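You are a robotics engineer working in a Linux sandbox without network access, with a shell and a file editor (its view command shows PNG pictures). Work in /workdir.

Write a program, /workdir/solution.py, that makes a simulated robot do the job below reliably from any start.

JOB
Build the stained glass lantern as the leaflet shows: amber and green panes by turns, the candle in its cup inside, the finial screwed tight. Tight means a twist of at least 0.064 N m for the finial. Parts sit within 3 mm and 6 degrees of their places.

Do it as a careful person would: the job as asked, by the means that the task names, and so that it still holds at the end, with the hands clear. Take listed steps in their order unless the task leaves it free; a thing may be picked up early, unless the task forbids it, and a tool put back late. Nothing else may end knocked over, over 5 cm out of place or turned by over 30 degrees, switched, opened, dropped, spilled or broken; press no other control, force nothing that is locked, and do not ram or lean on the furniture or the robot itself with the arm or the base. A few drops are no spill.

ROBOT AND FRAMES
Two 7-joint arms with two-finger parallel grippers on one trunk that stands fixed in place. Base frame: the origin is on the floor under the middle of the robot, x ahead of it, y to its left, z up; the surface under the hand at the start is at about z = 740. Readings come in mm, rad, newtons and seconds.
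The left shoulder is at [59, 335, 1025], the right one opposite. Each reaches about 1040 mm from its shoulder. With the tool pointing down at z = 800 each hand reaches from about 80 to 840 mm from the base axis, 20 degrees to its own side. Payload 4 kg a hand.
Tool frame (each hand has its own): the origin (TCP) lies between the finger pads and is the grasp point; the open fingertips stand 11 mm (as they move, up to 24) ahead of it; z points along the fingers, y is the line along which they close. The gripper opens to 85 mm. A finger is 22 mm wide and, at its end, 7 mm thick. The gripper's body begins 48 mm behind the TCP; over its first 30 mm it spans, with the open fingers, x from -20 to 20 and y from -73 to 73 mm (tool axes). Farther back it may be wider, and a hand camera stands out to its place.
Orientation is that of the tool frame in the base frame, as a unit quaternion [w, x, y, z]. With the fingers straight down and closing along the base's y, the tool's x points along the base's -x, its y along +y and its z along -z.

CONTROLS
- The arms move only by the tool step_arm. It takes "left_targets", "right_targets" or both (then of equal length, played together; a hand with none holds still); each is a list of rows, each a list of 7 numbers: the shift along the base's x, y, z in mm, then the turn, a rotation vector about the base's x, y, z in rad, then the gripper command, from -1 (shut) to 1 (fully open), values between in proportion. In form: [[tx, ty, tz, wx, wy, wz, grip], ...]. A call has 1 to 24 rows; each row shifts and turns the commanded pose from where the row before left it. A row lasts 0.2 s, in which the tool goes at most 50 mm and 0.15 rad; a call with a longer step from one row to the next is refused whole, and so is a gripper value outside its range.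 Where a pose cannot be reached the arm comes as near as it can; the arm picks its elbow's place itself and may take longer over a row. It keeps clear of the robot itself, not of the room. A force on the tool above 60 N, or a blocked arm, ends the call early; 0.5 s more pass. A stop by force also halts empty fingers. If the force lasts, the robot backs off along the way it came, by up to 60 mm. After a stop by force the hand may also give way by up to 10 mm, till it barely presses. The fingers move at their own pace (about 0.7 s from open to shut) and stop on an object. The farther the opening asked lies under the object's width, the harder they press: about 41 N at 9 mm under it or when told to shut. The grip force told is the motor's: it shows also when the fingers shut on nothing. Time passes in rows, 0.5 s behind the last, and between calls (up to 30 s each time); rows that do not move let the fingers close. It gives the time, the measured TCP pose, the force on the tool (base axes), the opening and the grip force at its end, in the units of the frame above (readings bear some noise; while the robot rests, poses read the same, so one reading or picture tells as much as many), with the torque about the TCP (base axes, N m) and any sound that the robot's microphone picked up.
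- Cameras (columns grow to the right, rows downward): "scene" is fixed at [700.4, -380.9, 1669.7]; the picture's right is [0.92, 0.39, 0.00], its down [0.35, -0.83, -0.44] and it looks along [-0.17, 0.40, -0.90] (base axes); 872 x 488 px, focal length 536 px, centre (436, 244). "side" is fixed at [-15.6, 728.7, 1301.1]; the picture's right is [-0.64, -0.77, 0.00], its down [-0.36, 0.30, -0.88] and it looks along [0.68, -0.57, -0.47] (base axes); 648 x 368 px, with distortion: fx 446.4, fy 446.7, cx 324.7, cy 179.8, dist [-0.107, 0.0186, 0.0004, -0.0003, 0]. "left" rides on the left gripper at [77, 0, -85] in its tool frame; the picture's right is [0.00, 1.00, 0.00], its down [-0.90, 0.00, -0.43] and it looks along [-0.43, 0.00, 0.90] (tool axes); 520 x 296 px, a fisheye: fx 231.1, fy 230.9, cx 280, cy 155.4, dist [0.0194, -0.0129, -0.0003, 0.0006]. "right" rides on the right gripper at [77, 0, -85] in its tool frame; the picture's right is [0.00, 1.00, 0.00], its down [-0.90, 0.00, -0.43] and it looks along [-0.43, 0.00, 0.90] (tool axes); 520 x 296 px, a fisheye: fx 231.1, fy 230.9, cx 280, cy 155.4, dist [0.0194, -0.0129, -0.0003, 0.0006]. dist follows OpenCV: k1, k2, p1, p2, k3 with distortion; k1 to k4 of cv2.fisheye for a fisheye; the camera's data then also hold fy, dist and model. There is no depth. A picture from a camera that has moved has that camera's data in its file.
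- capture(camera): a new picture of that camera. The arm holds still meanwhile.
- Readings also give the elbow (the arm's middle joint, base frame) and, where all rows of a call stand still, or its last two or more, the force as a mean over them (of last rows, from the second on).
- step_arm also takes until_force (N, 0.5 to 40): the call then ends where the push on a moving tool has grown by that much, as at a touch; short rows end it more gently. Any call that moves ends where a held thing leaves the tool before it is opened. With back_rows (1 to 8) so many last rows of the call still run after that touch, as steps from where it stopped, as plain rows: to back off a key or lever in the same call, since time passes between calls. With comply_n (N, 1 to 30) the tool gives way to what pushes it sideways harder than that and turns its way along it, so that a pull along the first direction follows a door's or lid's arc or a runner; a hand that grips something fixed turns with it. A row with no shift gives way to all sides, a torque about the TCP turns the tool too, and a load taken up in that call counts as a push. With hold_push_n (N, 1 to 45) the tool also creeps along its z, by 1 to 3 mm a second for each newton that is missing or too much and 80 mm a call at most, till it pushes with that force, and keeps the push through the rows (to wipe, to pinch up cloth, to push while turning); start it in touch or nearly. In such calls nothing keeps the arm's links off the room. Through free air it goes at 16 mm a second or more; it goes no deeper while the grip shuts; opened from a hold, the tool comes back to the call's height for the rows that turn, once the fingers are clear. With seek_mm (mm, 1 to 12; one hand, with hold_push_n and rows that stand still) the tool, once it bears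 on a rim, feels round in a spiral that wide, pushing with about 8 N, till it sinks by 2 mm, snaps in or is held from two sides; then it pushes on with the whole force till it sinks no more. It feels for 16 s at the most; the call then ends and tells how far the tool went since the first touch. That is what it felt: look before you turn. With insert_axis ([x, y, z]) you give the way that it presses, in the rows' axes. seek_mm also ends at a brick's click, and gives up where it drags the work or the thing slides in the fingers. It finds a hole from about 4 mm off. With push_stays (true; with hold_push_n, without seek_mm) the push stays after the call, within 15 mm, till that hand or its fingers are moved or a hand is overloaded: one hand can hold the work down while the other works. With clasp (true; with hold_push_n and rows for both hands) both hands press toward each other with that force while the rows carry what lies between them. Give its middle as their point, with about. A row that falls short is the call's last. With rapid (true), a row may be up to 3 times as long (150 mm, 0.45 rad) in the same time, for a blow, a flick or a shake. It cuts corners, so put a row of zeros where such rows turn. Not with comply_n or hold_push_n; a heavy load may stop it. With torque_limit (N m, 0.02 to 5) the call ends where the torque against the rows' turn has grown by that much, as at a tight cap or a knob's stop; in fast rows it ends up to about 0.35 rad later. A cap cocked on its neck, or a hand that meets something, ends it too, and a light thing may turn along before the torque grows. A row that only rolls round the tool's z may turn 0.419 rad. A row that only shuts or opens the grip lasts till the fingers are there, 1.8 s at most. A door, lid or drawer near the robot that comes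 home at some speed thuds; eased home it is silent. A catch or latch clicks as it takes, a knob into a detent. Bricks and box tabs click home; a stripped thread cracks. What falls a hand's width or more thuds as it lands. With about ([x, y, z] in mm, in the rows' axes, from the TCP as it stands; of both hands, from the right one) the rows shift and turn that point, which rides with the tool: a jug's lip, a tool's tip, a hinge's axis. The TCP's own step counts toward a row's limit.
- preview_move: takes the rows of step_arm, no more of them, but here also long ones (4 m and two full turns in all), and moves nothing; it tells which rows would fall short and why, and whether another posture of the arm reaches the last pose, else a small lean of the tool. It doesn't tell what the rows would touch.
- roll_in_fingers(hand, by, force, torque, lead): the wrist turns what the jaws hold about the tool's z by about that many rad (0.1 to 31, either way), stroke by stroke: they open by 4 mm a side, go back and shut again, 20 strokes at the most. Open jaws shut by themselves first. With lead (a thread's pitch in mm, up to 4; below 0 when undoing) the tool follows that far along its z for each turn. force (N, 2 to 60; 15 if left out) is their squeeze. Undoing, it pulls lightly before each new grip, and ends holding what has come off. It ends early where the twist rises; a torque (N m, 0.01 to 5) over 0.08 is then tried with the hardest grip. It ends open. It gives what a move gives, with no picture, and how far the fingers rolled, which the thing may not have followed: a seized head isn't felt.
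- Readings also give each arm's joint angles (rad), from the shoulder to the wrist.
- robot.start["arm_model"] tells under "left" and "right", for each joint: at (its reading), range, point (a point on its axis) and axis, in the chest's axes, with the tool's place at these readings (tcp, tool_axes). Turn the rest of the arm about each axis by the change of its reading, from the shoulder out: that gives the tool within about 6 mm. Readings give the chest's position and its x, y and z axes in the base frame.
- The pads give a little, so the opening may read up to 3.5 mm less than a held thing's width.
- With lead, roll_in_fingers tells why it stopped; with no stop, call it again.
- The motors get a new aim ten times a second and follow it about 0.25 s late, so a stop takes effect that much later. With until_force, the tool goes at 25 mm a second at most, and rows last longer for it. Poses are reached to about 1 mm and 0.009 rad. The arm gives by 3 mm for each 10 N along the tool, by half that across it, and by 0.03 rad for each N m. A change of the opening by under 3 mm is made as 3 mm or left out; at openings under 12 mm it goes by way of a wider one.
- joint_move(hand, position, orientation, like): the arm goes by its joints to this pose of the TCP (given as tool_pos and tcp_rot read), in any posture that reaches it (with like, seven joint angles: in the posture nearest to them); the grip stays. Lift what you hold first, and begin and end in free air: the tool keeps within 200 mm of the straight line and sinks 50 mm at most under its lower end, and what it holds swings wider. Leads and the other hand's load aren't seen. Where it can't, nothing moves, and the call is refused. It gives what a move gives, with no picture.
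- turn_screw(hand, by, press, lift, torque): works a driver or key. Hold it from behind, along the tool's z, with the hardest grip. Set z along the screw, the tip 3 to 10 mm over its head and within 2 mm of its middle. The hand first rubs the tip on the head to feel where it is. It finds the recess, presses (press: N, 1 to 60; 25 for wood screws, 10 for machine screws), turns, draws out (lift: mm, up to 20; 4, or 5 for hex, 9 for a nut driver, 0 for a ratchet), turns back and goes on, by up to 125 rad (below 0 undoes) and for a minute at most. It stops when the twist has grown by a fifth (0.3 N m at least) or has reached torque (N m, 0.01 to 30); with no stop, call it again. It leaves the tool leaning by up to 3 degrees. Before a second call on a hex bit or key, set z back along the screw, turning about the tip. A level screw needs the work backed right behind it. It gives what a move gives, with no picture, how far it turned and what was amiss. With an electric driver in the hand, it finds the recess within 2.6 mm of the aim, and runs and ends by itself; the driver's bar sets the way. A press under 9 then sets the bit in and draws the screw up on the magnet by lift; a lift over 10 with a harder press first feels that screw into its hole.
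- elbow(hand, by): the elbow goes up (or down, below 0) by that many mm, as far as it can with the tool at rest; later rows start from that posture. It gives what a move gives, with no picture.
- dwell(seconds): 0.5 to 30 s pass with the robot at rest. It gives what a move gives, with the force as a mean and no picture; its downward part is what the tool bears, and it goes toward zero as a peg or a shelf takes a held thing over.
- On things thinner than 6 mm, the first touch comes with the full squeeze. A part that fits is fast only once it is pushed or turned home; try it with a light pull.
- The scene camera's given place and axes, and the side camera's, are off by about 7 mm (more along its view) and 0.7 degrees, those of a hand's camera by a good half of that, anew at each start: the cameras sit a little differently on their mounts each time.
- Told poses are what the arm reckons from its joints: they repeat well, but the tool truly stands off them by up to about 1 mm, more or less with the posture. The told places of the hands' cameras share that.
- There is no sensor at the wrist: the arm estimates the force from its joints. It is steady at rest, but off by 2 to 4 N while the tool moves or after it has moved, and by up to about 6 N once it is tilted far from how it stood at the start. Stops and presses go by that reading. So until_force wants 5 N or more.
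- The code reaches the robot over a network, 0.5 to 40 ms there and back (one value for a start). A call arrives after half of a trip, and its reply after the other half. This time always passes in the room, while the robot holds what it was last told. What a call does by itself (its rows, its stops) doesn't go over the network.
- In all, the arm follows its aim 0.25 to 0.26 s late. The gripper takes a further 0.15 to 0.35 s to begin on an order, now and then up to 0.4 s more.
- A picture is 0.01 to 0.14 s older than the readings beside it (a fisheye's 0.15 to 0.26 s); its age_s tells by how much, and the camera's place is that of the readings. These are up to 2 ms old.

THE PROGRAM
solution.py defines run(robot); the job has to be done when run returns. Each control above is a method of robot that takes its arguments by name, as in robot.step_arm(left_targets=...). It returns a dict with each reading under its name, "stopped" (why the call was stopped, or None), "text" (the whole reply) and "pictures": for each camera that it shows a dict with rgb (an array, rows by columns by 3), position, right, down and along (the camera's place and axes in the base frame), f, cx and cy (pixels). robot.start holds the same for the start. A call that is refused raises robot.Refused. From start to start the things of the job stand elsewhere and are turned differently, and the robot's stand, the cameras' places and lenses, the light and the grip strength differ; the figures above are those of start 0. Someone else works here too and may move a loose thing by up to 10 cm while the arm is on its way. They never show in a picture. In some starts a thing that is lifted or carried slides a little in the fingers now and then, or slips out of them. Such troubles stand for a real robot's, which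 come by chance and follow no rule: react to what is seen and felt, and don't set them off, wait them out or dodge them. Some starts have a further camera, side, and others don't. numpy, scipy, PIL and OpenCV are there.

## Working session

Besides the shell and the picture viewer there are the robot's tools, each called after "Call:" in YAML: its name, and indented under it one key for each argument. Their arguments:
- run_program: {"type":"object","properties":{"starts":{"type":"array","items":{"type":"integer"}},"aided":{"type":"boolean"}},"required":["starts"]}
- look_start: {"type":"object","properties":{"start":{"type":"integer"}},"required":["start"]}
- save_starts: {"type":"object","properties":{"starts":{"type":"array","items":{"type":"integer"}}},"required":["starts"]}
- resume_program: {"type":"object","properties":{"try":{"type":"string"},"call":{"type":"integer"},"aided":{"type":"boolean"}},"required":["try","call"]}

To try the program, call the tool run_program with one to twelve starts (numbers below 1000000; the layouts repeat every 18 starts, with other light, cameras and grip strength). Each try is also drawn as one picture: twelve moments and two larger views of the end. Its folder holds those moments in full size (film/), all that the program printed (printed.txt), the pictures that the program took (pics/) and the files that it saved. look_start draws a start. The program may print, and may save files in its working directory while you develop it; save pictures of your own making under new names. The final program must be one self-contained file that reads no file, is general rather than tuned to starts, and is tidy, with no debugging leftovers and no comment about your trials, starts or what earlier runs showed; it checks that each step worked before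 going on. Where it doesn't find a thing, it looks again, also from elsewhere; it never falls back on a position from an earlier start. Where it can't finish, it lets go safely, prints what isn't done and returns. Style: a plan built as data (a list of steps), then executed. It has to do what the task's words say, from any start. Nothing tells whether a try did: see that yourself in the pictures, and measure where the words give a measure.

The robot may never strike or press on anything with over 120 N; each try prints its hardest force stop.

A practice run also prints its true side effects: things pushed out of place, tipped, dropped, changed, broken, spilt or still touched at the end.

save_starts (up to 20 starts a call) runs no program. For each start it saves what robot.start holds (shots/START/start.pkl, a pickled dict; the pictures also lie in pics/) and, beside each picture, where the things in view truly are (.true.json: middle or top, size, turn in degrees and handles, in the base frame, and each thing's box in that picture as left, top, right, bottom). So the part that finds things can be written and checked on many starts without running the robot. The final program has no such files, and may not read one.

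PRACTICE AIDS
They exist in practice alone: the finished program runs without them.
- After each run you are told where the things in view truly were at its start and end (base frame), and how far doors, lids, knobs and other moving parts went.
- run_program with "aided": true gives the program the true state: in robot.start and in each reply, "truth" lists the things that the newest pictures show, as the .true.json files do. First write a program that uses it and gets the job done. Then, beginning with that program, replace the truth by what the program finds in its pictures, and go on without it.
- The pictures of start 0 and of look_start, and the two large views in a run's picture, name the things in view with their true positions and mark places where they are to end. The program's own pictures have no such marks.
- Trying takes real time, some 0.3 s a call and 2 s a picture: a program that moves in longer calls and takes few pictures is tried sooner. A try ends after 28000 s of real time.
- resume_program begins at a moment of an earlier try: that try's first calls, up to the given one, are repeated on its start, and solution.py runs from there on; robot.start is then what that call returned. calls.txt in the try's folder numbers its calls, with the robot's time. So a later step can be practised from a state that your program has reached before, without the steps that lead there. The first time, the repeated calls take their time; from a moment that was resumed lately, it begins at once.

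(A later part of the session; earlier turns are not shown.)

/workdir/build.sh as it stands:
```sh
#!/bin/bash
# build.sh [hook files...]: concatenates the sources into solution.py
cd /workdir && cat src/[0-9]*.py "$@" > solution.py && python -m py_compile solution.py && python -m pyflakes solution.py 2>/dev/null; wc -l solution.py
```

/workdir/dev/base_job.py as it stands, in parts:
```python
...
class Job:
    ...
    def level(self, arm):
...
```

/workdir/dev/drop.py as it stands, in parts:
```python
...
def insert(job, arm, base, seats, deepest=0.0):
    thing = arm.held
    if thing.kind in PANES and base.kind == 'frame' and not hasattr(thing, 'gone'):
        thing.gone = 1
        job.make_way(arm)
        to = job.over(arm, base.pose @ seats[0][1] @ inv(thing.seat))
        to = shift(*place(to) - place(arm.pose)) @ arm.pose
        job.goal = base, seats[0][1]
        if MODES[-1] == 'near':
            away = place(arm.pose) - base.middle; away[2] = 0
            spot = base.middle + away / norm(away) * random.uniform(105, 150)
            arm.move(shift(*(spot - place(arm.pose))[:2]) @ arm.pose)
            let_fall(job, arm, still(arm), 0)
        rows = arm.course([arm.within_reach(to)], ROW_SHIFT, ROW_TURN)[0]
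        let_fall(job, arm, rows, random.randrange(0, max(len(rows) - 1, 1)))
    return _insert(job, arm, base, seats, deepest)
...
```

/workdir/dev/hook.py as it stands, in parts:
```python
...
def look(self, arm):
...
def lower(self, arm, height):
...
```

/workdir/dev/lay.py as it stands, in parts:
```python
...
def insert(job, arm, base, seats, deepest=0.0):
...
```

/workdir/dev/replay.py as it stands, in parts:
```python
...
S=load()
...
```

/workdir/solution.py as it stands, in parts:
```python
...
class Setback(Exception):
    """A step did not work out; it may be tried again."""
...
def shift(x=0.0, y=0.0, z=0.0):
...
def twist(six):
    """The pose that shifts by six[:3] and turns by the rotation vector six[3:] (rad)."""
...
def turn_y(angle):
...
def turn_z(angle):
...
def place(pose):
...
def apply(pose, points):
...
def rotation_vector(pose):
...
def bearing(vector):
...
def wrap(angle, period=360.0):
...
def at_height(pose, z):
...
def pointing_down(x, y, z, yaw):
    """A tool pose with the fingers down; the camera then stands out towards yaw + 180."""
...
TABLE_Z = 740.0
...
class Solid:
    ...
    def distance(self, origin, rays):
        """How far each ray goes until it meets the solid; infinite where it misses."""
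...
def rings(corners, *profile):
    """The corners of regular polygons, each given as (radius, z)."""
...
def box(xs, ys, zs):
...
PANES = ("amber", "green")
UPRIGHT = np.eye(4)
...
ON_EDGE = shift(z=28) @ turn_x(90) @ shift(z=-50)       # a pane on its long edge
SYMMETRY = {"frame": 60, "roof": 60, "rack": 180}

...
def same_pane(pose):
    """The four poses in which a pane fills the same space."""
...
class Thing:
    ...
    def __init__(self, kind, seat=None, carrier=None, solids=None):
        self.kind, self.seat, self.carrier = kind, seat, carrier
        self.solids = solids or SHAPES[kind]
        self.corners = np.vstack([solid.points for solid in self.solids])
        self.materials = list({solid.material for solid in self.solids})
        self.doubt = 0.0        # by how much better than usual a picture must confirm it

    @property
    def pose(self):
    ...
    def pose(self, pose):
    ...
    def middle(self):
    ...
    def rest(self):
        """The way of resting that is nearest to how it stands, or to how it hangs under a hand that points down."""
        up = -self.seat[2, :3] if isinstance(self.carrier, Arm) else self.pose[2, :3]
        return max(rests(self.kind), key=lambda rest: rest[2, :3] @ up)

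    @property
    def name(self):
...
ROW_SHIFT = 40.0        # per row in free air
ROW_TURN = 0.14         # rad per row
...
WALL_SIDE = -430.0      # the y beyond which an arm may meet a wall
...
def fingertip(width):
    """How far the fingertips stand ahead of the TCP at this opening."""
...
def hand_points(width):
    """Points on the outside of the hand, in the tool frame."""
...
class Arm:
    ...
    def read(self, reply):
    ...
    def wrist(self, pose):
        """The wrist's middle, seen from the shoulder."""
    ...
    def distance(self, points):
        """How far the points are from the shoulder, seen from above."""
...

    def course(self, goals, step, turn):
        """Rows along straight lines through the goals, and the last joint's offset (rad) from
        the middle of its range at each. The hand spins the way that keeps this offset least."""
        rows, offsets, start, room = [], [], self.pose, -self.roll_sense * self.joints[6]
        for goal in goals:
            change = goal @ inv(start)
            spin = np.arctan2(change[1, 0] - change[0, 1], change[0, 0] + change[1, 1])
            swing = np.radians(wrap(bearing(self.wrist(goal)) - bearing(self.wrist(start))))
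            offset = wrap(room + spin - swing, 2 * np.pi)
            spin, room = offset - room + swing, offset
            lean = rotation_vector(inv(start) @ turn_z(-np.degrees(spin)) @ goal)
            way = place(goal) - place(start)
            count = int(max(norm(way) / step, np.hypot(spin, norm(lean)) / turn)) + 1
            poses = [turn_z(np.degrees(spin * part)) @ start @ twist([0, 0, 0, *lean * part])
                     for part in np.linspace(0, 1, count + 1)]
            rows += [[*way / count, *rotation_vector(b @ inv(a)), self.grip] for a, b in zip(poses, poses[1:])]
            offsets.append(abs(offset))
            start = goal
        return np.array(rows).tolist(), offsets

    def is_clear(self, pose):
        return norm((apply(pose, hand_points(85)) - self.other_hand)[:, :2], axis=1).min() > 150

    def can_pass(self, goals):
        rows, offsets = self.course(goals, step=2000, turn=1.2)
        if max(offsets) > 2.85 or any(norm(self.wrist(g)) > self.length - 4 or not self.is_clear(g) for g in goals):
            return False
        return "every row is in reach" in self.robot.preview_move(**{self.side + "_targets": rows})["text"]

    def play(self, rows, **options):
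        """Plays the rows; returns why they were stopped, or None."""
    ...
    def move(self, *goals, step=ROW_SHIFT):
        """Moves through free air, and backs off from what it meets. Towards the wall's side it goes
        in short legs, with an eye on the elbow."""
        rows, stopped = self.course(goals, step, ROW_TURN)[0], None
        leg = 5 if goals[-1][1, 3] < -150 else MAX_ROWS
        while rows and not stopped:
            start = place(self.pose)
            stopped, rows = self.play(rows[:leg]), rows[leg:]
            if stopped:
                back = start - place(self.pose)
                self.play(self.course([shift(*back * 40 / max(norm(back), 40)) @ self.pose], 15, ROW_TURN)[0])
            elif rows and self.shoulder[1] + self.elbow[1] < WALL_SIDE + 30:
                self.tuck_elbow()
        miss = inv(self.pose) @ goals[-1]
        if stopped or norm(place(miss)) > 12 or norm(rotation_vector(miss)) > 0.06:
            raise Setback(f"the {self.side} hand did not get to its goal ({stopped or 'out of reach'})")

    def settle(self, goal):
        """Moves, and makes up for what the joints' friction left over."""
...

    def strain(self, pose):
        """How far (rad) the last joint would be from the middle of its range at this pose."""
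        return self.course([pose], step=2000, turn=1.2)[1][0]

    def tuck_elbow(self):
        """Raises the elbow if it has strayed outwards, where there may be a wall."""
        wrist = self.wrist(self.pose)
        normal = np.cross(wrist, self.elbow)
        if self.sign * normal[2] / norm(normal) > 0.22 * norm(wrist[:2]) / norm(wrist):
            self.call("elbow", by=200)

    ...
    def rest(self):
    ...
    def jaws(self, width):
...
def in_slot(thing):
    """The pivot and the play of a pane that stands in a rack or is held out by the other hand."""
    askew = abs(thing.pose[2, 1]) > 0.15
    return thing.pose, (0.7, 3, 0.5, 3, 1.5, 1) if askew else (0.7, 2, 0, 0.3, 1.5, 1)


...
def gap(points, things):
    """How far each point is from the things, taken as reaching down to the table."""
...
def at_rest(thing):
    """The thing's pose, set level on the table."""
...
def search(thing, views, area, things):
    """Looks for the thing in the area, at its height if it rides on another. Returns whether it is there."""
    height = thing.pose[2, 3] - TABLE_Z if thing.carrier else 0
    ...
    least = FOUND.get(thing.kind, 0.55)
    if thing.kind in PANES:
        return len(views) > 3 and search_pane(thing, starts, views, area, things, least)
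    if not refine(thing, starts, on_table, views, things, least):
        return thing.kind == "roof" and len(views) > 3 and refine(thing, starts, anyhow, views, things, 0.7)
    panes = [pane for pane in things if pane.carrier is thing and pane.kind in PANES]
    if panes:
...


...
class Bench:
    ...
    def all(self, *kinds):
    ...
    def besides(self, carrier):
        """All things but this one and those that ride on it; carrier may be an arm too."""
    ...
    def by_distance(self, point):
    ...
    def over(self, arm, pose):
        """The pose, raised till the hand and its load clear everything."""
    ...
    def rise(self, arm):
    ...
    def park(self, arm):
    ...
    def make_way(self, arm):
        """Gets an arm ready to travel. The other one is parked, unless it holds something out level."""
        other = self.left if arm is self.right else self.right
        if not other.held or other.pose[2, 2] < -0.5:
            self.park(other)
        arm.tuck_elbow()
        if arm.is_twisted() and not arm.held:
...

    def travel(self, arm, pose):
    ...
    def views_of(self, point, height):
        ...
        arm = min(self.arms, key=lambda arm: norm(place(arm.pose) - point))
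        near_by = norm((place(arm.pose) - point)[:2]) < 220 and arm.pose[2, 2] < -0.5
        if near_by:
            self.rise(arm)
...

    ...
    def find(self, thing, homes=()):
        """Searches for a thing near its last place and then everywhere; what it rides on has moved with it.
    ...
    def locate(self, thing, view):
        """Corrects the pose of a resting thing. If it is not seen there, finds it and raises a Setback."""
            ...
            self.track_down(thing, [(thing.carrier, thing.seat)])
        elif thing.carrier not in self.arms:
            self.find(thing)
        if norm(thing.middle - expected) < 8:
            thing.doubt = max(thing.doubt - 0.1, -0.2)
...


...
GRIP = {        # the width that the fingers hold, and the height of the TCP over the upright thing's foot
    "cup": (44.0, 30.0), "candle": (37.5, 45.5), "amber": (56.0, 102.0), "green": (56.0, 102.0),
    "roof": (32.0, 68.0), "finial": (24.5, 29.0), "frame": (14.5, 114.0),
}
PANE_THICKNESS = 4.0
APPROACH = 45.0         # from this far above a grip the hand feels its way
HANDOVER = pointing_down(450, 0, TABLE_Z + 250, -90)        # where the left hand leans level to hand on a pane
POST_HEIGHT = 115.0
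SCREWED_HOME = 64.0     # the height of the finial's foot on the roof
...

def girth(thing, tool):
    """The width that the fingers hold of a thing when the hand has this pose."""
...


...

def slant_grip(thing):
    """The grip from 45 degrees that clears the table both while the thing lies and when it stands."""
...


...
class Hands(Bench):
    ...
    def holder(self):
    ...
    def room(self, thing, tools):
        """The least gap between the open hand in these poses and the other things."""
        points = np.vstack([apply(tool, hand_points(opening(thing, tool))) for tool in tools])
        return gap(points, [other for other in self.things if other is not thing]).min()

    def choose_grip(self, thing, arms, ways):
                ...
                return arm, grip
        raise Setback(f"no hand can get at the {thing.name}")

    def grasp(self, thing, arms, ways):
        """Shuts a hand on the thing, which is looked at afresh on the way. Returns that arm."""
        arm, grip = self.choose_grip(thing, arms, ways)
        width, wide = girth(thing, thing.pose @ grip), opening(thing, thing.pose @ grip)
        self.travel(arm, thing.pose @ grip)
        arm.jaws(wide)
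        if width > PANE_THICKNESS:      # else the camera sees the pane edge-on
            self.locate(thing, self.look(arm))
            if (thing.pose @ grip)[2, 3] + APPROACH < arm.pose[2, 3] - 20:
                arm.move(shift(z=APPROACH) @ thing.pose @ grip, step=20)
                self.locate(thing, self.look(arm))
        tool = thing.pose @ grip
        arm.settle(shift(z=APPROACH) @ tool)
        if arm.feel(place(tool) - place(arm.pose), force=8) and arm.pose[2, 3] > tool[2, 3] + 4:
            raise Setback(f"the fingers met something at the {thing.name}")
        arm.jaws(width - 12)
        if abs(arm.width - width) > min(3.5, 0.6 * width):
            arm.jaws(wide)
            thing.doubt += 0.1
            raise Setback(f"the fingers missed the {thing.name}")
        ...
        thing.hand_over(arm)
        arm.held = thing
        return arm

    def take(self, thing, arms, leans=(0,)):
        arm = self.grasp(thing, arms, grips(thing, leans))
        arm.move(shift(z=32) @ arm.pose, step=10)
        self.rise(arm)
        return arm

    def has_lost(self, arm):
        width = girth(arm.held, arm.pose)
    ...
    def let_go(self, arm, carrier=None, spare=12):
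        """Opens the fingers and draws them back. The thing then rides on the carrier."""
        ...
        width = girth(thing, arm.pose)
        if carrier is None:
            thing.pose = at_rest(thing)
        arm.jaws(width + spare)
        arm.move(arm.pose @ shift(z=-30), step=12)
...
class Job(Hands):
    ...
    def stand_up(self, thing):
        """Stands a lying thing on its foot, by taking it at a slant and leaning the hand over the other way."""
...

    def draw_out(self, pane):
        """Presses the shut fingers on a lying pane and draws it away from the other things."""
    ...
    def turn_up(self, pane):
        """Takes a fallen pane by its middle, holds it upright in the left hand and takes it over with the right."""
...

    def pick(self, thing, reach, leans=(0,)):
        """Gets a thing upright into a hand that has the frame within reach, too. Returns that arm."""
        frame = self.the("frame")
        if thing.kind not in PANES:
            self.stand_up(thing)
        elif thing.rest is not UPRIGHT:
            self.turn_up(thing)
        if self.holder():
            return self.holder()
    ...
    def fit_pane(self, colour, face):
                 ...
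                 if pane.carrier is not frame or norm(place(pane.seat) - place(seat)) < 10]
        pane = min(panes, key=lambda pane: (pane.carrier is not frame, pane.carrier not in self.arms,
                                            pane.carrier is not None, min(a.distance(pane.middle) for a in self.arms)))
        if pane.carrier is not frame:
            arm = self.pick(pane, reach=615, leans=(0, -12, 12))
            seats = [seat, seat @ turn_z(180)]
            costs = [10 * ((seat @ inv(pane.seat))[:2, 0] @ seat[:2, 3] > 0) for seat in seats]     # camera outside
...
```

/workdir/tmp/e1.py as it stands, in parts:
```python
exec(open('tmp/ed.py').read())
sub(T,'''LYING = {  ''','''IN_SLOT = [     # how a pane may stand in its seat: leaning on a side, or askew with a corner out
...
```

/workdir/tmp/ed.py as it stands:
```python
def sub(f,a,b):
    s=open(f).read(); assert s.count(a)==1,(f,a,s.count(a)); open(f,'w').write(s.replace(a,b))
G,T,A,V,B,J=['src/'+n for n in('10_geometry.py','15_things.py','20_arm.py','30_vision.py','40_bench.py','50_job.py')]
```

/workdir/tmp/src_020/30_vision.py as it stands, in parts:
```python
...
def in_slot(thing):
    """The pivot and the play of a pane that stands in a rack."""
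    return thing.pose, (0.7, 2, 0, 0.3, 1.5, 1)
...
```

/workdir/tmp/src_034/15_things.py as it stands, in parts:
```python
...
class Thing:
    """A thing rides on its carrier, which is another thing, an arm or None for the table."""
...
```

```bash
cd /workdir && for r in 035_start1008 035_start1014 033_start1008; do echo "=== $r"; grep -B4 -A2 "^SETBACK something slipped" runs/$r/notes.txt | grep -v "^==\|fit \|^--" | cut -c1-170; done; sed -n 1,3p runs/035_start1008/calls.txt | cut -c1-300
```

```text
=== 035_start1008
[41] t=278 call=229 left grasp<take<turn_up<pick w=55.9 [452.9, 199.1, 760.1]
   >> step_arm 284.8 move<turn_up<pick<fit_pane ['heard: thud']
SETBACK something slipped out of the left hand
[42] t=288 call=238 left views_of<find<track_down<recover w=68.0 [449.2, 17.6, 1013.6]
[98] t=777 call=595 left grasp<take<turn_up<pick w=55.9 [391.9, -99.1, 760.1]
   >> step_arm 782.9 move<travel<turn_up<pick ['heard: thud']
SETBACK something slipped out of the left hand
[99] t=787 call=603 left views_of<find<track_down<recover w=68.4 [414.8, -59.5, 967.7]
[141] t=1179 call=895 left grasp<take<turn_up<pick w=55.9 [392.3, -100.2, 760.0]
   >> step_arm 1181.5 move<rise<take<turn_up ['heard: thud']
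SETBACK something slipped out of the left hand
[142] t=1185 call=902 left views_of<find<track_down<recover w=68.4 [392.1, -99.6, 934.1]
=== 035_start1014
[82] t=608 call=492 left grasp<take<turn_up<pick w=56.0 [381.7, -79.0, 759.9]
   >> step_arm 620.0 move<turn_up<pick<fit_pane ['heard: thud']
SETBACK something slipped out of the left hand
[83] t=624 call=502 left views_of<find<track_down<recover w=68.0 [450.8, 10.3, 1016.3]
[89] t=672 call=532 left grasp<take<turn_up<pick w=56.0 [451.2, -71.2, 760.0]
   >> step_arm 674.8 move<rise<take<turn_up ['heard: thud']
SETBACK something slipped out of the left hand
[90] t=678 call=539 left views_of<find<track_down<recover w=68.0 [450.5, -70.3, 934.4]
=== 033_start1008
[8] t=58 call=42 left grasp<fetch_frame w=35.2 [641.8, 25.1, 904.5]
[9] t=65 call=49 left grasp<fetch_frame w=14.8 [641.8, 26.4, 853.0]
SETBACK something slipped out of the left hand
[10] t=80 call=62 left views_of<find<recover w=35.5 [555.1, -100.6, 904.2]
[27] t=204 call=159 left grasp<take<take<turn_up w=72.5 [644.5, 115.4, 804.7]
[28] t=210 call=164 left grasp<take<take<turn_up w=55.9 [646.0, 114.1, 760.0]
SETBACK something slipped out of the left hand
[29] t=217 call=172 left views_of<find<track_down<recover w=68.4 [645.9, 115.5, 903.6]
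[64] t=509 call=377 left grasp<take<take<turn_up w=55.9 [649.5, 104.0, 760.0]
   >> step_arm 515.2 move<travel<turn_up<pick ['heard: thud']
SETBACK something slipped out of the left hand
[65] t=519 call=385 left views_of<find<track_down<recover w=68.0 [541.9, 47.3, 980.0]
[77] t=611 call=454 right grasp<take<take<pick w=55.9 [565.0, -201.2, 850.7]
SETBACK something slipped out of the right hand
[78] t=618 call=462 right views_of<find<track_down<recover w=68.0 [565.5, -202.3, 938.1]
[95] t=760 call=569 left grasp<take<take<turn_up w=55.9 [411.7, 180.8, 760.1]
   >> step_arm 764.3 move<travel<turn_up<pick ['heard: thud']
SETBACK something slipped out of the left hand
[96] t=768 call=577 left views_of<find<track_down<recover w=68.4 [420.4, 139.3, 953.9]
[108] t=871 call=650 right grasp<take<pick<fit_pane w=55.9 [607.5, -223.6, 850.2]
SETBACK something slipped out of the right hand
[109] t=877 call=657 right views_of<find<track_down<recover w=68.0 [608.3, -224.4, 925.3]
1 1.3 s elbow
2 5.0 s step_arm
3 7.1 s elbow
```

```bash
cd /workdir && for d in runs/*/; do [ -f $d/notes.txt ] || continue; if grep -q "DROP\|LAID" $d/notes.txt; then continue; fi; n=$(grep -c "turn_up" $d/notes.txt); if [ $n -gt 0 ]; then echo "$d turn_up lines $n; slips in it: $(grep -B3 '^SETBACK something slipped' $d/notes.txt | grep -c turn_up)"; fi; done; ls runs | tr '\n' ' '
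```

```text
runs/029_start1042/ turn_up lines 11; slips in it: 0
runs/030_start1003/ turn_up lines 12; slips in it: 0
002_start0 003_start0 004_start0 005_start0 006_start0 007_start0 008_start0 009_start0 010_start0 011_start0 012_start0 013_start0 014_start0 015_start0 016_start1 016_start2 016_start3 016_start4 017_start23 017_start24 017_start25 017_start26 017_start27 017_start28 017_start29 017_start30 017_start31 017_start32 017_start33 017_start34 018_start0 018_start1 019_start0 020_start36 020_start38 020_start39 020_start40 020_start41 020_start42 020_start43 020_start44 020_start45 020_start46 020_start47 020_start48 021_start54 021_start55 021_start57 021_start58 021_start60 021_start62 022_start60 023_start76 024_start78 024_start79 024_start81 024_start94 024_start97 024_start99 029_start1028 029_start1029 029_start1042 029_start1049 029_start1068 029_start1072 029_start15 029_start78 029_start79 029_start94 030_start1001 030_start1003 030_start1007 030_start1009 030_start1029 030_start1040 030_start1049 030_start1050 030_start1052 030_start1059 030_start1065 030_start12 031_start1008 031_start1010 031_start1012 031_start1014 031_start1020 031_start1022 032_start1049 032_start1050 032_start2000 032_start2001 032_start2002 032_start2003 032_start2004 032_start2005 032_start2006 032_start2007 033_start1008 033_start1012 033_start1014 034_start2008 034_start2009 034_start2010 034_start2011 034_start2012 034_start2013 035_start1008 035_start1014 
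```

```bash
cd /workdir && cat > tmp/e2.py <<'E'
exec(open('tmp/ed.py').read())
import re
# things
sub(T,'''        self.doubt = 0.0        # by how much better than usual a picture must confirm it
''','''        self.doubt = 0.0        # by how much better than usual a picture must confirm it
        self.awkward = False    # whether the fingers failed to get at it where it is
''')
sub(T,'''        """The way of resting that is nearest to how it stands, or to how it hangs under a hand that points down."""
''','''        """The way of resting that is nearest to how it stands, or to how it hangs under a hand that points down.
        A leaning pane counts as upright if its top is high enough to be gripped."""
        if self.kind in PANES and self.carrier is None and self.pose[2, 2] > 0.36:
            return UPRIGHT
''')
sub(T,'''SYMMETRY = {''','''RAMP = shift(z=28) @ turn_y(-64) @ shift(2, 0, -64)     # a pane that leans on a rack's edge
RAMPS = [turn_z(yaw + flip) @ shift(x, y) @ RAMP
         for yaw, x, y in ((0, 70, 0), (90, 36, -38), (90, 36, 0), (90, 36, 38)) for flip in (0, 180)]
SYMMETRY = {''')
# arm
s=open(A).read()
a=s.index('    def course(self'); b=s.index('    def is_clear(')
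s=s[:a]+'''    def waypoints(self, goals, step=ROW_SHIFT, turn=ROW_TURN):
        """Poses along straight lines from here through the goals, and the last joint's offset (rad) from
        the middle of its range at each goal. The hand spins the way that keeps this offset least."""
        poses, offsets, room = [self.pose], [], -self.roll_sense * self.joints[6]
        for start, goal in zip([self.pose, *goals], goals):
            change = goal @ inv(start)
            spin = np.arctan2(change[1, 0] - change[0, 1], change[0, 0] + change[1, 1])
            swing = np.radians(wrap(bearing(self.wrist(goal)) - bearing(self.wrist(start))))
            offset = wrap(room + spin - swing, 2 * np.pi)
            spin, room = offset - room + swing, offset
            lean = rotation_vector(inv(start) @ turn_z(-np.degrees(spin)) @ goal)
            way = place(goal) - place(start)
            count = int(max(norm(way) / step, np.hypot(spin, norm(lean)) / turn)) + 1
            for part in np.arange(1, count + 1) / count:
                poses.append(turn_z(np.degrees(spin * part)) @ start @ twist([0, 0, 0, *lean * part]))
                poses[-1][:3, 3] = place(start) + way * part
            offsets.append(abs(offset))
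        return poses, offsets

    def rows(self, goals, step=ROW_SHIFT, turn=ROW_TURN):
        poses = self.waypoints(goals, step, turn)[0]
        return [np.r_[place(b) - place(a), rotation_vector(b @ inv(a)), self.grip].tolist()
                for a, b in zip(poses, poses[1:])]

    def strain(self, *goals):
        """How far (rad) the last joint would get from the middle of its range at these poses."""
        return max(self.waypoints(goals, step=2000, turn=1.2)[1])

'''+s[b:]
a=s.index('    def strain(self, pose)'); b=s.index('    def tuck_elbow(')
s=s[:a]+s[b:]
open(A,'w').write(s)
sub(A,'''        rows, offsets = self.course(goals, step=2000, turn=1.2)
        if max(offsets) > 2.85 or any(norm(self.wrist(g)) > self.length - 4 or not self.is_clear(g) for g in goals):
            return False
''','''        if any(norm(self.wrist(goal)) > self.length - 4 or not self.is_clear(goal) for goal in goals):
            return False
        if self.strain(*goals) > 2.85:
            return False
        rows = self.rows(goals, step=2000, turn=1.2)
''')
sub(A,'''self.course(goals, step, ROW_TURN)[0], None''','''self.rows(goals, step), None''')
sub(A,'''self.play(self.course([shift(*back * 40 / max(norm(back), 40)) @ self.pose], 15, ROW_TURN)[0])''',
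      '''self.play(self.rows([shift(*back * 40 / max(norm(back), 40)) @ self.pose], step=15))''')
# vision
sub(V,'''"""The pivot and the play of a pane that stands in a rack or is held out by the other hand."""''','''"""The pivot and the play of a pane that stands in a rack."""''')
# bench
sub(B,'''        """Gets an arm ready to travel. The other one is parked, unless it holds something out level."""
        other = self.left if arm is self.right else self.right
        if not other.held or other.pose[2, 2] < -0.5:
            self.park(other)
''','''        """Gets an arm ready to travel, and parks the other one."""
        self.park(self.left if arm is self.right else self.right)
''')
sub(B,'''        elif thing.carrier not in self.arms:
            self.find(thing)''','''        else:
            self.find(thing)''')
sub(B,''' < 220 and arm.pose[2, 2] < -0.5
''',''' < 220
''')
# job
sub(J,'''PANE_THICKNESS = 4.0
''','')
sub(J,'''HANDOVER = pointing_down(450, 0, TABLE_Z + 250, -90)        # where the left hand leans level to hand on a pane
''','''LOW_CARRY = 52.0        # the height over the table at which a flat pane is carried
''')
s=open(J).read()
a=s.index('def girth('); b=s.index('def slant_grip(')
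s=s[:a]+'''def girth(thing):
    return GRIP[thing.kind][0]


def opening(thing):
    return girth(thing) + (16 if thing.kind in PANES else 21)


def grips(thing, leans=(0,)):
    """The ways to take a thing from above: a cost and the tool's pose in the thing's frame."""
    width, height = GRIP[thing.kind]
    if thing.kind == "frame":
        ways = [(0, turn_z(30 + face) @ pointing_down(53.8, side, height, yaw))
                for face in range(0, 360, 60) for side in span(30) for yaw in span(90)]
    elif thing.rest is UPRIGHT:
        ways = [(0, pointing_down(0, 0, height, yaw)) for yaw in range(0, 360, 180 if thing.kind in PANES else 15)]
    elif thing.kind in PANES:
        ways = [(cost + abs(along - 50) / 5, turn_y(90) @ pointing_down(-along, 0, fingertip(width) - depth, yaw))
                for along in (50, 30, 70) for cost, depth in ((0, 2.5), (6, 0)) for yaw in (0, 180)]
    else:
        along, depth = 0.43 * thing.corners[:, 2].max(), min(thing.rest[2, 3] - 1.7, 14)
        ways = [(0, turn_y(90) @ pointing_down(-along, 0, fingertip(width) - depth, yaw)) for yaw in (0, 180)]
    return [(cost + abs(lean) / 2, leaning(pose, lean)) for cost, pose in ways for lean in leans
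            if is_steep(thing.pose @ leaning(pose, lean))]


def leaning(tool, angle):
    """The tool's pose, leant about the line between the pads."""
    return tool @ shift(z=12) @ turn_y(angle) @ shift(z=-12)


def is_steep(tool):
    """Whether the hand points well downwards, and its camera is not underneath."""
    return tool[2, 2] < -0.65 and tool[2, 0] > -0.55


'''+s[b:]
s=s.replace('''        points = np.vstack([apply(tool, hand_points(opening(thing, tool))) for tool in tools])''','''        points = np.vstack([apply(tool, hand_points(opening(thing))) for tool in tools])''')
s=re.sub(r'(girth|opening)\((thing|finial|arm\.held), (tool|arm\.pose)\)',r'\1(\2)',s)
a=s.index('    def draw_out('); b=s.index('    def pick(')
s=s[:a]+'''    def way_out(self, pane):
        """The level shift that gives a fallen pane the most room, and tips it over if it is on its edge."""
        rim = apply(pane.pose, box((0,), (-28, 0, 28), range(0, 101, 25)))
        ways = rings(24, *((length, 0) for length in range(0, 151, 10))).reshape(-1, 24, 3)
        room = gap((ways[..., None, :] + rim).reshape(-1, 3), self.besides(pane)).reshape(-1, 24, len(rim)).min(2)
        leeway = np.max([arm.leeway(pane.middle + ways) for arm in self.arms], axis=0)
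        free = np.logical_and.accumulate((room > min(room[0, 0] - 2, 3)) & (leeway > min(leeway[0, 0] - 1, -40)))
        worth = (np.minimum(room, 60) + np.minimum(leeway, 0) / 4 - norm(ways, axis=2) / 10
                 + np.minimum(np.abs(ways @ pane.pose[:3, 0]), 50) * (pane.rest is ON_EDGE))
        return ways[free][worth[free].argmax()]

    def draw_out(self, pane):
        """Presses the shut fingers on a fallen pane and draws it into the open, where it lies flat."""
        way, others = self.way_out(pane), self.besides(pane)
        arm = self.by_distance(pane.middle + way / 2)[0]
        spots = box((2,), (28,) if pane.rest is ON_EDGE else (-14, 0, 14), range(14, 87, 18))
        tools = [pointing_down(*spot + [0, 0, fingertip(0)], yaw)
                 for spot in apply(pane.pose, spots) for yaw in range(0, 360, 45)]

        def cost(tool):
            room = min(gap(apply(shift(*way * part) @ tool, hand_points(0)), others).min() for part in (0, 0.5, 1))
            return tool[2, 3] - 2 * min(room, 10) - place(tool) @ way / 1000 + arm.strain(tool)

        self.make_way(arm)
        for tool in sorted(tools, key=cost):
            if arm.can_pass([self.over(arm, tool), tool, shift(*way) @ tool]):
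                break
        else:
            raise Setback(f"no hand can get at the {pane.name}")
        self.travel(arm, tool)
        arm.jaws(0)
        arm.settle(shift(z=APPROACH) @ tool)
        self.lower(arm, tool[2, 3])
        arm.play(arm.rows([shift(*way) @ arm.pose], step=6), hold_push_n=8)
        self.rise(arm)
        arm.jaws(85)
        pane.pose, pane.awkward = shift(*way) @ at_rest(pane), False
        self.find(pane)

    def way_to_ramp(self, arm):
        """A low way for the flat pane in the hand to a rack's edge, from where its top can then be gripped.
        Returns the poses of the tool; the pane leans there at the last."""
        pane, others, options = arm.held, self.besides(arm), []
        load = np.vstack([hand_points(opening(pane)), apply(pane.seat, box((0,), span(28), range(0, 101, 25)))])
        for ramp in (rack.pose @ ramp for rack in self.all("rack") for ramp in RAMPS):
            top = ramp @ leaning(pointing_down(0, 0, GRIP[pane.kind][1], 180), 24)
            for tool in (pose @ inv(pane.seat) for pose in same_pane(ramp)):
                way = [at_height(pose, TABLE_Z + LOW_CARRY + fingertip(girth(pane))) for pose in (arm.pose, tool)]
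                if tool[2, 2] < 0 and self.room(pane, [tool, top]) > 1:
                    room = min(gap(apply(pose, load), others).min() for pose in arm.waypoints(way, step=20)[0][1:])
                    rightmost = min(apply(pose, hand_points(0))[:, 1].min() for pose in (tool, top))
                    cost = (norm(place(tool) - place(arm.pose)) / 20 + 2 * arm.strain(tool)
                            - 3 * min(room, 5) + max(WALL_SIDE - rightmost, 0) / 4)
                    options += [(cost, len(options), [*way, tool], top)] * bool(room > 0)
        for _, _, way, top in sorted(options):
            if arm.can_pass([*way, self.over(arm, way[-1]), self.over(arm, top), top]):
                return way
        self.let_go(arm)
        pane.awkward = True
        raise Setback(f"the {pane.name} cannot be brought to a rack")

    def prop_up(self, pane):
        """Leans a fallen pane on a rack. The hold on a flat pane is slight, so it is kept near the table."""
        if pane.carrier is None and (pane.awkward or pane.rest is not UPRIGHT and pane.middle[2] > TABLE_Z + 5):
            self.draw_out(pane)
        if pane.rest is UPRIGHT:
            return
        arm = self.holder() or self.grasp(pane, self.by_distance(pane.middle), grips(pane, (0, -15, 15)))
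        *way, tool = self.way_to_ramp(arm)
        arm.move(*way, step=25)
        self.lower(arm, tool[2, 3])
        ramp = max(same_pane(tool @ pane.seat), key=lambda pose: pose[2, :3].sum())
        self.let_go(arm, spare=20)
        pane.pose = ramp
        self.find(pane)

'''+s[b:]
open(J,'w').write(s)
sub(J,'''        raise Setback(f"no hand can get at the {thing.name}")

    def grasp''','''        thing.awkward = True
        raise Setback(f"no hand can get at the {thing.name}")

    def grasp''')
sub(J,'''        width, wide = girth(thing, thing.pose @ grip), opening(thing, thing.pose @ grip)
        self.travel(arm, thing.pose @ grip)
        arm.jaws(wide)
        if width > PANE_THICKNESS:      # else the camera sees the pane edge-on
            self.locate(thing, self.look(arm))
            if (thing.pose @ grip)[2, 3] + APPROACH < arm.pose[2, 3] - 20:
                arm.move(shift(z=APPROACH) @ thing.pose @ grip, step=20)
                self.locate(thing, self.look(arm))
        tool = thing.pose @ grip
''','''        self.travel(arm, thing.pose @ grip)
        arm.jaws(opening(thing))
        self.locate(thing, self.look(arm))
        if (thing.pose @ grip)[2, 3] + APPROACH < arm.pose[2, 3] - 20:
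            arm.move(shift(z=APPROACH) @ thing.pose @ grip, step=20)
            self.locate(thing, self.look(arm))
        tool, thing.awkward = thing.pose @ grip, True
''')
sub(J,'''        arm.jaws(width - 12)
        if abs(arm.width - width) > min(3.5, 0.6 * width):
            arm.jaws(wide)
''','''        arm.jaws(girth(thing) - 12)
        if abs(arm.width - girth(thing)) > 3.5:
            arm.jaws(opening(thing))
''')
sub(J,'''        arm.held = thing
        return arm
''','''        arm.held, thing.awkward = thing, False
        return arm
''')
sub(J,'''        arm.move(shift(z=32) @ arm.pose, step=10)
        self.rise(arm)
''','''        arm.move(shift(z=32) @ arm.pose, step=10)
        if arm.pose[2, 2] > -0.93:
            arm.move(self.over(arm, pointing_down(*place(arm.pose), bearing(arm.pose[:3, 1]) - 90)))
        self.rise(arm)
''')
sub(J,'''        width = girth(arm.held)
        return arm.width < width - min(6, 0.6 * width)
''','''        return arm.width < girth(arm.held) - 6
''')
sub(J,'''        width = girth(thing)
        if carrier is None:''','''        if carrier is None:''')
sub(J,'''arm.jaws(width + spare)''','''arm.jaws(girth(thing) + spare)''')
sub(J,'''        if thing.kind not in PANES:
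            self.stand_up(thing)
        elif thing.rest is not UPRIGHT:
            self.turn_up(thing)
''','''        if thing.kind in PANES:
            self.prop_up(thing)
        else:
            self.stand_up(thing)
''')
sub(J,'''        pane = min(panes, key=lambda pane: (pane.carrier is not frame, pane.carrier not in self.arms,
                                            pane.carrier is not None, min(a.distance(pane.middle) for a in self.arms)))
        if pane.carrier is not frame:
            arm = self.pick(pane, reach=615, leans=(0, -12, 12))
''','''        pane = min(panes, key=lambda pane: (        # one that lies flat comes last, when its rack is empty
            pane.carrier is not frame, pane.carrier not in self.arms, pane.rest is not UPRIGHT,
            pane.carrier is not None, min(arm.distance(pane.middle) for arm in self.arms)))
        if pane.carrier is not frame:
            arm = self.pick(pane, reach=615, leans=(0, -12, 12) if pane.carrier else (0, -12, 12, 24, 33))
''')
E
python tmp/e2.py && sed -i 's/arm.course(\[arm.within_reach(to)\], ROW_SHIFT, ROW_TURN)\[0\]/arm.rows([arm.within_reach(to)])/' dev/drop.py && ./build.sh dev/hook.py dev/lay.py && grep -n "course\|girth(.*,\|opening(.*,\|HANDOVER\|turn_up" solution.py; python - <<'E'
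import sys; sys.path.insert(0,'dev')
from replay import *
print(S.apply(S.RAMP,[[-2,0,0],[-2,0,64],[0,0,100]]))
for lean in (-24,12,24,33):
    t=S.RAMP@S.leaning(S.pointing_down(0,0,102,180),lean); print(lean,t[2,:3],S.is_steep(t),S.apply(t,S.hand_points(72))[:,2].min(), S.apply(t,S.hand_points(56))[:,2].min())
E
```

```text
1712 solution.py
1462:        load = np.vstack([hand_points(opening(pane)), apply(pane.seat, box((0,), span(28), range(0, 101, 25)))])
1466:                way = [at_height(pose, TABLE_Z + LOW_CARRY + fingertip(girth(pane))) for pose in (arm.pose, tool)]
[[ 57.52   0.    -0.06]
 [  0.     0.    28.  ]
 [-31.48   0.    45.58]]
-24 [ 0.64 -0.   -0.77] True 31.241950290562098 28.117594096928773
12 [ 0.97 -0.   -0.24] False 1.6054802937289878 1.6054802937289878
24 [ 1.   -0.   -0.03] False -16.080950465938812 -16.080950465938812
33 [ 0.99 -0.    0.12] False -45.68890594612656 -45.68890594612656
```

```bash
cd /workdir && cat > tmp/e3.py <<'E'
exec(open('tmp/ed.py').read())
sub(T,'''RAMP = shift(z=28) @ turn_y(-64) @ shift(2, 0, -64) ''','''RAMP = shift(z=28) @ turn_y(-63) @ shift(2, 0, -61.6) ''')
sub(J,'''    elif thing.rest is UPRIGHT:
        ways = [(0, pointing_down(0, 0, height, yaw)) for yaw in range(0, 360, 180 if thing.kind in PANES else 15)]
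''','''    elif thing.rest is UPRIGHT and thing.kind in PANES:
        upper_side = 4 * thing.pose[2, 0] * (thing.carrier is None)
        ways = [(0, pointing_down(upper_side, 0, height, yaw)) for yaw in (0, 180)]
    elif thing.rest is UPRIGHT:
        ways = [(0, pointing_down(0, 0, height, yaw)) for yaw in range(0, 360, 15)]
''')
sub(J,'''top = ramp @ leaning(pointing_down(0, 0, GRIP[pane.kind][1], 180), 24)''','''top = ramp @ grips(Thing(pane.kind, ramp), leans=(-24,))[0][1]''')
sub(J,'''(0, -12, 12, 24, 33)''','''(0, -12, 12, -24, -33)''')
E
python tmp/e3.py && ./build.sh dev/hook.py dev/lay.py && python - <<'E'
import sys; sys.path.insert(0,'dev')
from replay import *
print(S.apply(S.RAMP,[[-2,0,0],[-2,0,61.6],[0,0,100]]))
p=S.Thing('amber',S.RAMP)
for c,g in S.grips(p,(0,-12,12,-24,-33)):
    t=S.RAMP@g; print(c,t[2,:3],S.apply(t,S.hand_points(72))[:,2].min(), S.apply(t,S.hand_points(56))[:,2].min())
E
```

```text
1715 solution.py
[[ 54.89   0.     0.03]
 [  0.     0.    28.  ]
 [-33.31   0.    47.22]]
12.0 [ 0.63 -0.   -0.78] 36.003990537747924 32.83435616490502
16.5 [ 0.5  -0.   -0.87] 37.0920616518345 33.559927376255054
```

Call:
run_program:
  starts: [1008,1014]
  aided: true

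```text
start 1008: the program ran to its end; ended at 1014 s after 779 calls; force stops 0; side effects: none; picture: runs/036_start1008/film.png
truly, at the start (base frame, mm): lantern frame middle [646.0, 88.0, 797.0], turned 85.0 degrees; candle cup middle [494.0, 74.0, 752.0], turned -109.0 degrees; lantern candle middle [682.0, -71.0, 761.0], turned -141.0 degrees; amber pane middle [589.0, 280.0, 798.0], turned -105.0 degrees; amber pane middle [636.0, 267.0, 798.0], turned -105.0 degrees; amber pane middle [682.0, 255.0, 798.0], turned -105.0 degrees; green pane middle [563.0, -201.0, 798.0], turned -117.0 degrees; green pane middle [606.0, -224.0, 798.0], turned -117.0 degrees; green pane middle [648.0, -246.0, 798.0], turned -117.0 degrees; lantern roof middle [519.0, 448.0, 778.0], turned 81.0 degrees; finial middle [725.0, -253.0, 752.0], turned 68.0 degrees; pane rack middle [604.0, -223.0, 754.0], turned -117.0 degrees; pane rack middle [634.0, 268.0, 754.0], turned -105.0 degrees
truly, at the end (base frame, mm): lantern frame middle [566.0, -4.0, 797.0], turned 64.0 degrees; candle cup middle [566.0, -4.0, 786.0], turned -12.0 degrees; lantern candle middle [566.0, -3.0, 799.0], turned -31.0 degrees; amber pane middle [452.0, 199.0, 742.0], turned -105.0 degrees; amber pane middle [613.0, 28.0, 804.0], turned 124.0 degrees; amber pane middle [392.0, -92.0, 742.0], turned -104.0 degrees; green pane middle [563.0, -201.0, 798.0], turned -117.0 degrees; green pane middle [606.0, -224.0, 798.0], turned -117.0 degrees; green pane middle [648.0, -246.0, 798.0], turned -117.0 degrees; lantern roof middle [519.0, 448.0, 778.0], turned 81.0 degrees; finial middle [725.0, -253.0, 752.0], turned 68.0 degrees; pane rack middle [604.0, -223.0, 754.0], turned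 -117.0 degrees; pane rack middle [638.0, 266.0, 754.0], turned -104.0 degrees
[34] fit_pane amber 0 | LAID
[41] fit_pane amber 0 | LAID
[48] fit_pane amber 0 | LAID
[55] fit_pane amber 0 | something slipped out of the left hand
[59] fit_pane amber 0 | no hand can get at the amber pane
[78] fit_pane amber 2 | the amber pane cannot be brought to a rack
[85] fit_pane amber 2 | the amber pane cannot be brought to a rack
[92] fit_pane amber 2 | the amber pane cannot be brought to a rack
[99] fit_pane amber 2 | the amber pane cannot be brought to a rack
[106] fit_pane amber 2 | the amber pane cannot be brought to a rack
[113] fit_pane amber 2 | the amber pane cannot be brought to a rack
[120] fit_pane amber 2 | the amber pane cannot be brought to a rack
[127] fit_pane amber 2 | the amber pane cannot be brought to a rack
[134] fit_pane amber 2 | the amber pane cannot be brought to a rack
Not done: slide amber pane 2 into the frame; slide amber pane 3 into the frame; slide green pane 1 into the frame; slide green pane 2 into the frame; slide green pane 3 into the frame; take the hands away

start 1014: the program ran to its end; ended at 928 s after 724 calls; force stops 0; side effects: none; picture: runs/036_start1014/film.png
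truly, at the start (base frame, mm): lantern frame middle [628.0, 48.0, 797.0], turned -71.0 degrees; candle cup middle [445.0, 167.0, 752.0], turned 46.0 degrees; lantern candle middle [431.0, 0.0, 761.0], turned -62.0 degrees; amber pane middle [579.0, 219.0, 798.0], turned -76.0 degrees; amber pane middle [626.0, 231.0, 798.0], turned -76.0 degrees; amber pane middle [672.0, 243.0, 798.0], turned -76.0 degrees; green pane middle [605.0, -201.0, 798.0], turned -96.0 degrees; green pane middle [653.0, -206.0, 798.0], turned -96.0 degrees; green pane middle [701.0, -211.0, 798.0], turned -96.0 degrees; lantern roof middle [625.0, 384.0, 778.0], turned -88.0 degrees; finial middle [383.0, -220.0, 752.0], turned 38.0 degrees; pane rack middle [624.0, 231.0, 754.0], turned -76.0 degrees; pane rack middle [651.0, -206.0, 754.0], turned -96.0 degrees; lantern leaflet middle [872.0, 38.0, 873.0], turned -86.0 degrees
truly, at the end (base frame, mm): lantern frame middle [556.0, 20.0, 797.0], turned -55.0 degrees; candle cup middle [555.0, 20.0, 786.0], turned -151.0 degrees; lantern candle middle [554.0, 20.0, 799.0], turned 108.0 degrees; amber pane middle [505.0, 43.0, 804.0], turned -115.0 degrees; amber pane middle [601.0, 52.0, 804.0], turned -55.0 degrees; amber pane middle [371.0, -67.0, 742.0], turned -74.0 degrees; green pane middle [605.0, -201.0, 798.0], turned -96.0 degrees; green pane middle [653.0, -206.0, 798.0], turned -96.0 degrees; green pane middle [701.0, -211.0, 798.0], turned -96.0 degrees; lantern roof middle [626.0, 384.0, 778.0], turned -88.0 degrees; finial middle [383.0, -220.0, 752.0], turned 38.0 degrees; pane rack middle [651.0, -206.0, 754.0], turned -96.0 degrees; pane rack middle [624.0, 231.0, 754.0], turned -76.0 degrees
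[27] fit_pane amber 0 | LAID
[34] fit_pane amber 0 | LAID
[41] fit_pane amber 0 | LAID
[72] fit_pane amber 4 | the amber pane cannot be brought to a rack
[79] fit_pane amber 4 | the amber pane cannot be brought to a rack
[86] fit_pane amber 4 | the amber pane cannot be brought to a rack
[93] fit_pane amber 4 | the amber pane cannot be brought to a rack
[100] fit_pane amber 4 | the amber pane cannot be brought to a rack
[107] fit_pane amber 4 | the amber pane cannot be brought to a rack
[114] fit_pane amber 4 | the amber pane cannot be brought to a rack
[121] fit_pane amber 4 | the amber pane cannot be brought to a rack
[128] fit_pane amber 4 | the amber pane cannot be brought to a rack
Not done: slide amber pane 3 into the frame; slide green pane 1 into the frame; slide green pane 2 into the frame; slide green pane 3 into the frame; take the hands away
```

```bash
cd /workdir && sed -n '/^\[45\]/,/^\[60\]/p' runs/036_start1014/notes.txt | grep -v "fit frame\|in_seat\|elbow" | cut -c1-170 | head -50; sed -n '/^\[72\]/,/^\[73\]/p' runs/036_start1014/notes.txt | cut -c1-260 | head; sed -n '/^\[78\]/,/^\[79\]/p' runs/036_start1008/notes.txt | cut -c1-260 | head;  sed -n '/^\[55\]/,/^\[60\]/p' runs/036_start1008/notes.txt | cut -c1-200 | head -24
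```

```text
[45] t=297 call=246 right look_from<look_at<views_of<find w=85.3 [302.9, -27.5, 999.9]
   fit amber on_table OK [0.85, 0.85, 0.85, 0.13, 0.3, 0.31, 0.18, 0.25, 0.16, 0.2, 0.21, 0.2, 0.2, 0.19, 0.17] moved [34.5, 8.3, 2.0] err [-0.2, -0.4, -0.0] tilt 90/90.0
   fit amber anyhow FAIL [0.88, 0.33, 0.38, 0.35] moved [0.0, 0.0, 0.0] err [-0.2, -0.4, -0.0] tilt 90/90.0
== put_down t 301.3
== fit_pane amber 0 t 301.3
[46] t=312 call=255 left grasp<prop_up<pick<fit_pane w=72.0 [428.2, 418.5, 904.0]
   fit amber on_table OK [0.85] moved [0.2, 0.5, -0.0] err [0.0, -0.7, -0.0] tilt 90/90.0
[47] t=314 call=258 left grasp<prop_up<pick<fit_pane w=72.0 [428.5, 419.1, 804.3]
   fit amber on_table OK [0.73] moved [1.2, -0.0, 0.0] err [1.2, -0.8, -0.0] tilt 90/90.0
[48] t=320 call=264 left grasp<prop_up<pick<fit_pane w=56.0 [429.8, 419.5, 760.0]
   fit amber on_table OK [0.69] moved [0.2, 0.1, 0.0] err [0.4, -0.5, 0.0] tilt 90/90.0
   lower short -0.2
[49] t=334 call=273 left views_of<find<prop_up<pick w=76.0 [601.9, 153.9, 905.9]
[50] t=342 call=277 left look_from<look_at<views_of<find w=76.0 [533.9, 116.8, 998.8]
[51] t=346 call=280 left look_from<look_at<views_of<find w=76.0 [646.5, 137.9, 1000.3]
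[52] t=350 call=283 left look_from<look_at<views_of<find w=76.0 [621.4, 258.2, 1000.0]
   fit amber on_table FAIL [0.29, 0.37, 0.63, 0.31, 0.37, 0.37, 0.22, 0.26, 0.29, 0.17, 0.22, 0.25, 0.19, 0.13, 0.11] moved [0.0, 0.0, 0.0] err [-0.8, 4.9, 2.5] tilt 115/
   fit amber anyhow OK [0.86, 0.86, 0.32, 0.86] moved [-0.3, -7.1, -2.6] err [-0.7, -1.9, -0.5] tilt 115/63.6
[53] t=360 call=288 left grasp<take<pick<fit_pane w=72.0 [588.0, 208.6, 906.2]
   fit amber on_table OK [0.86] moved [0.4, 0.8, -0.0] err [-0.7, -1.2, -0.5] tilt 115/63.6
[54] t=362 call=291 left grasp<take<pick<fit_pane w=72.0 [586.8, 209.0, 836.4]
   fit amber on_table OK [0.83] moved [-0.2, -0.1, -0.0] err [-0.8, -1.2, -0.5] tilt 115/63.6
[55] t=369 call=298 left grasp<take<pick<fit_pane w=56.0 [587.4, 209.2, 791.0]
   fit amber on_table OK [0.86] moved [-0.0, -1.0, -0.0] err [-0.9, -1.2, -0.5] tilt 115/63.6
[56] t=377 call=305 left look_at_load<insert<insert<fit_pane w=56.0 [594.5, 46.5, 981.2]
   fit amber in_hand OK [0.65, 0.65, 0.58, 0.35] moved [-0.7, -2.1, -1.3] err [-1.1, -0.1, -2.3] tilt 178/1.3
[57] t=387 call=313 left views_of<confirm<fit_pane w=64.0 [583.8, 38.4, 908.0]
== fit_pane amber 2 t 387.0
[58] t=392 call=319 left grasp<prop_up<pick<fit_pane w=72.0 [426.0, 218.2, 903.9]
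   fit amber on_table OK [0.82] moved [1.0, 0.1, -0.0] err [-0.1, -0.3, 0.0] tilt 90/90.0
[59] t=395 call=322 left grasp<prop_up<pick<fit_pane w=72.0 [426.5, 218.8, 804.0]
   fit amber on_table OK [0.7] moved [-1.1, 0.2, -0.0] err [-1.0, -0.6, 0.0] tilt 90/90.0
[60] t=402 call=329 left grasp<prop_up<pick<fit_pane w=56.0 [426.2, 218.2, 760.1]
[72] t=481 call=393 right grasp<prop_up<pick<fit_pane w=56.0 [369.2, -62.1, 760.2]
   fit amber on_table OK [0.66] moved [0.6, 0.1, 0.0] err [-1.3, -0.4, -0.0] tilt 90/90.0
SETBACK the amber pane cannot be brought to a rack
== recover t 484.9
== fit_pane amber 4 t 487.5
   elbow right 488.9 [212.0, -250.0, 1408.8]
   lower short 0.0
[73] t=508 call=412 right views_of<find<draw_out<prop_up w=85.3 [391.1, -71.4, 902.3]
[78] t=562 call=433 right grasp<prop_up<pick<fit_pane w=55.9 [388.7, -99.1, 760.2]
   fit amber on_table OK [0.78] moved [0.6, 1.1, 0.0] err [-0.7, 1.9, -0.0] tilt 90/90.0
SETBACK the amber pane cannot be brought to a rack
== recover t 566.3
== fit_pane amber 2 t 569.8
   lower short 0.0
[79] t=587 call=450 right views_of<find<draw_out<prop_up w=85.2 [392.9, -84.3, 901.3]
[55] t=402 call=319 left grasp<prop_up<pick<fit_pane w=56.4 [363.7, 65.2, 760.0]
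   fit amber on_table OK [0.7] moved [0.5, 1.2, -0.0] err [1.5, 0.9, 0.0] tilt 90/90.0
SETBACK something slipped out of the left hand
== recover t 407.5
[56] t=412 call=327 left views_of<find<track_down<recover w=68.0 [580.3, 211.0, 906.2]
   fit amber on_table FAIL [0.0] moved [0.0, 0.0, 0.0] err [-87.5, -133.1, 0.0] tilt 90/90.0
[57] t=415 call=330 left look_from<look_at<views_of<find w=68.0 [527.8, 166.6, 1001.0]
   fit amber on_table FAIL [0.0] moved [0.0, 0.0, 0.0] err [-87.5, -133.1, 0.0] tilt 90/90.0
[58] t=419 call=333 left look_from<look_at<views_of<find w=68.0 [663.8, 194.9, 998.7]
   fit amber on_table FAIL [0.0] moved [0.0, 0.0, 0.0] err [-87.5, -133.1, 0.0] tilt 90/90.0
[59] t=423 call=336 left look_from<look_at<views_of<find w=68.0 [602.3, 317.9, 1000.1]
   fit amber on_table FAIL [0.0] moved [0.0, 0.0, 0.0] err [-87.5, -133.1, 0.0] tilt 90/90.0
   fit amber on_table FAIL [0.35, 0.65, 0.66, 0.33, 0.37, 0.29, 0.3, 0.31, 0.31, 0.25, 0.19, 0.32, 0.3, 0.28, 0.27] moved [0.0, 0.0, 0.0] err [0.3, 13.4, 30.0] tilt 67/0.0
   fit amber anyhow OK [0.26, 0.8, 0.83, 0.82] moved [11.9, 32.1, 38.8] err [0.8, 0.9, -0.9] tilt 67/113.2
== fit_pane amber 0 t 428.3
SETBACK no hand can get at the amber pane
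== recover t 428.3
== fit_pane amber 0 t 429.7
   lower short -2.4
[60] t=449 call=351 left views_of<find<draw_out<prop_up w=85.2 [547.8, 132.9, 903.8]
```

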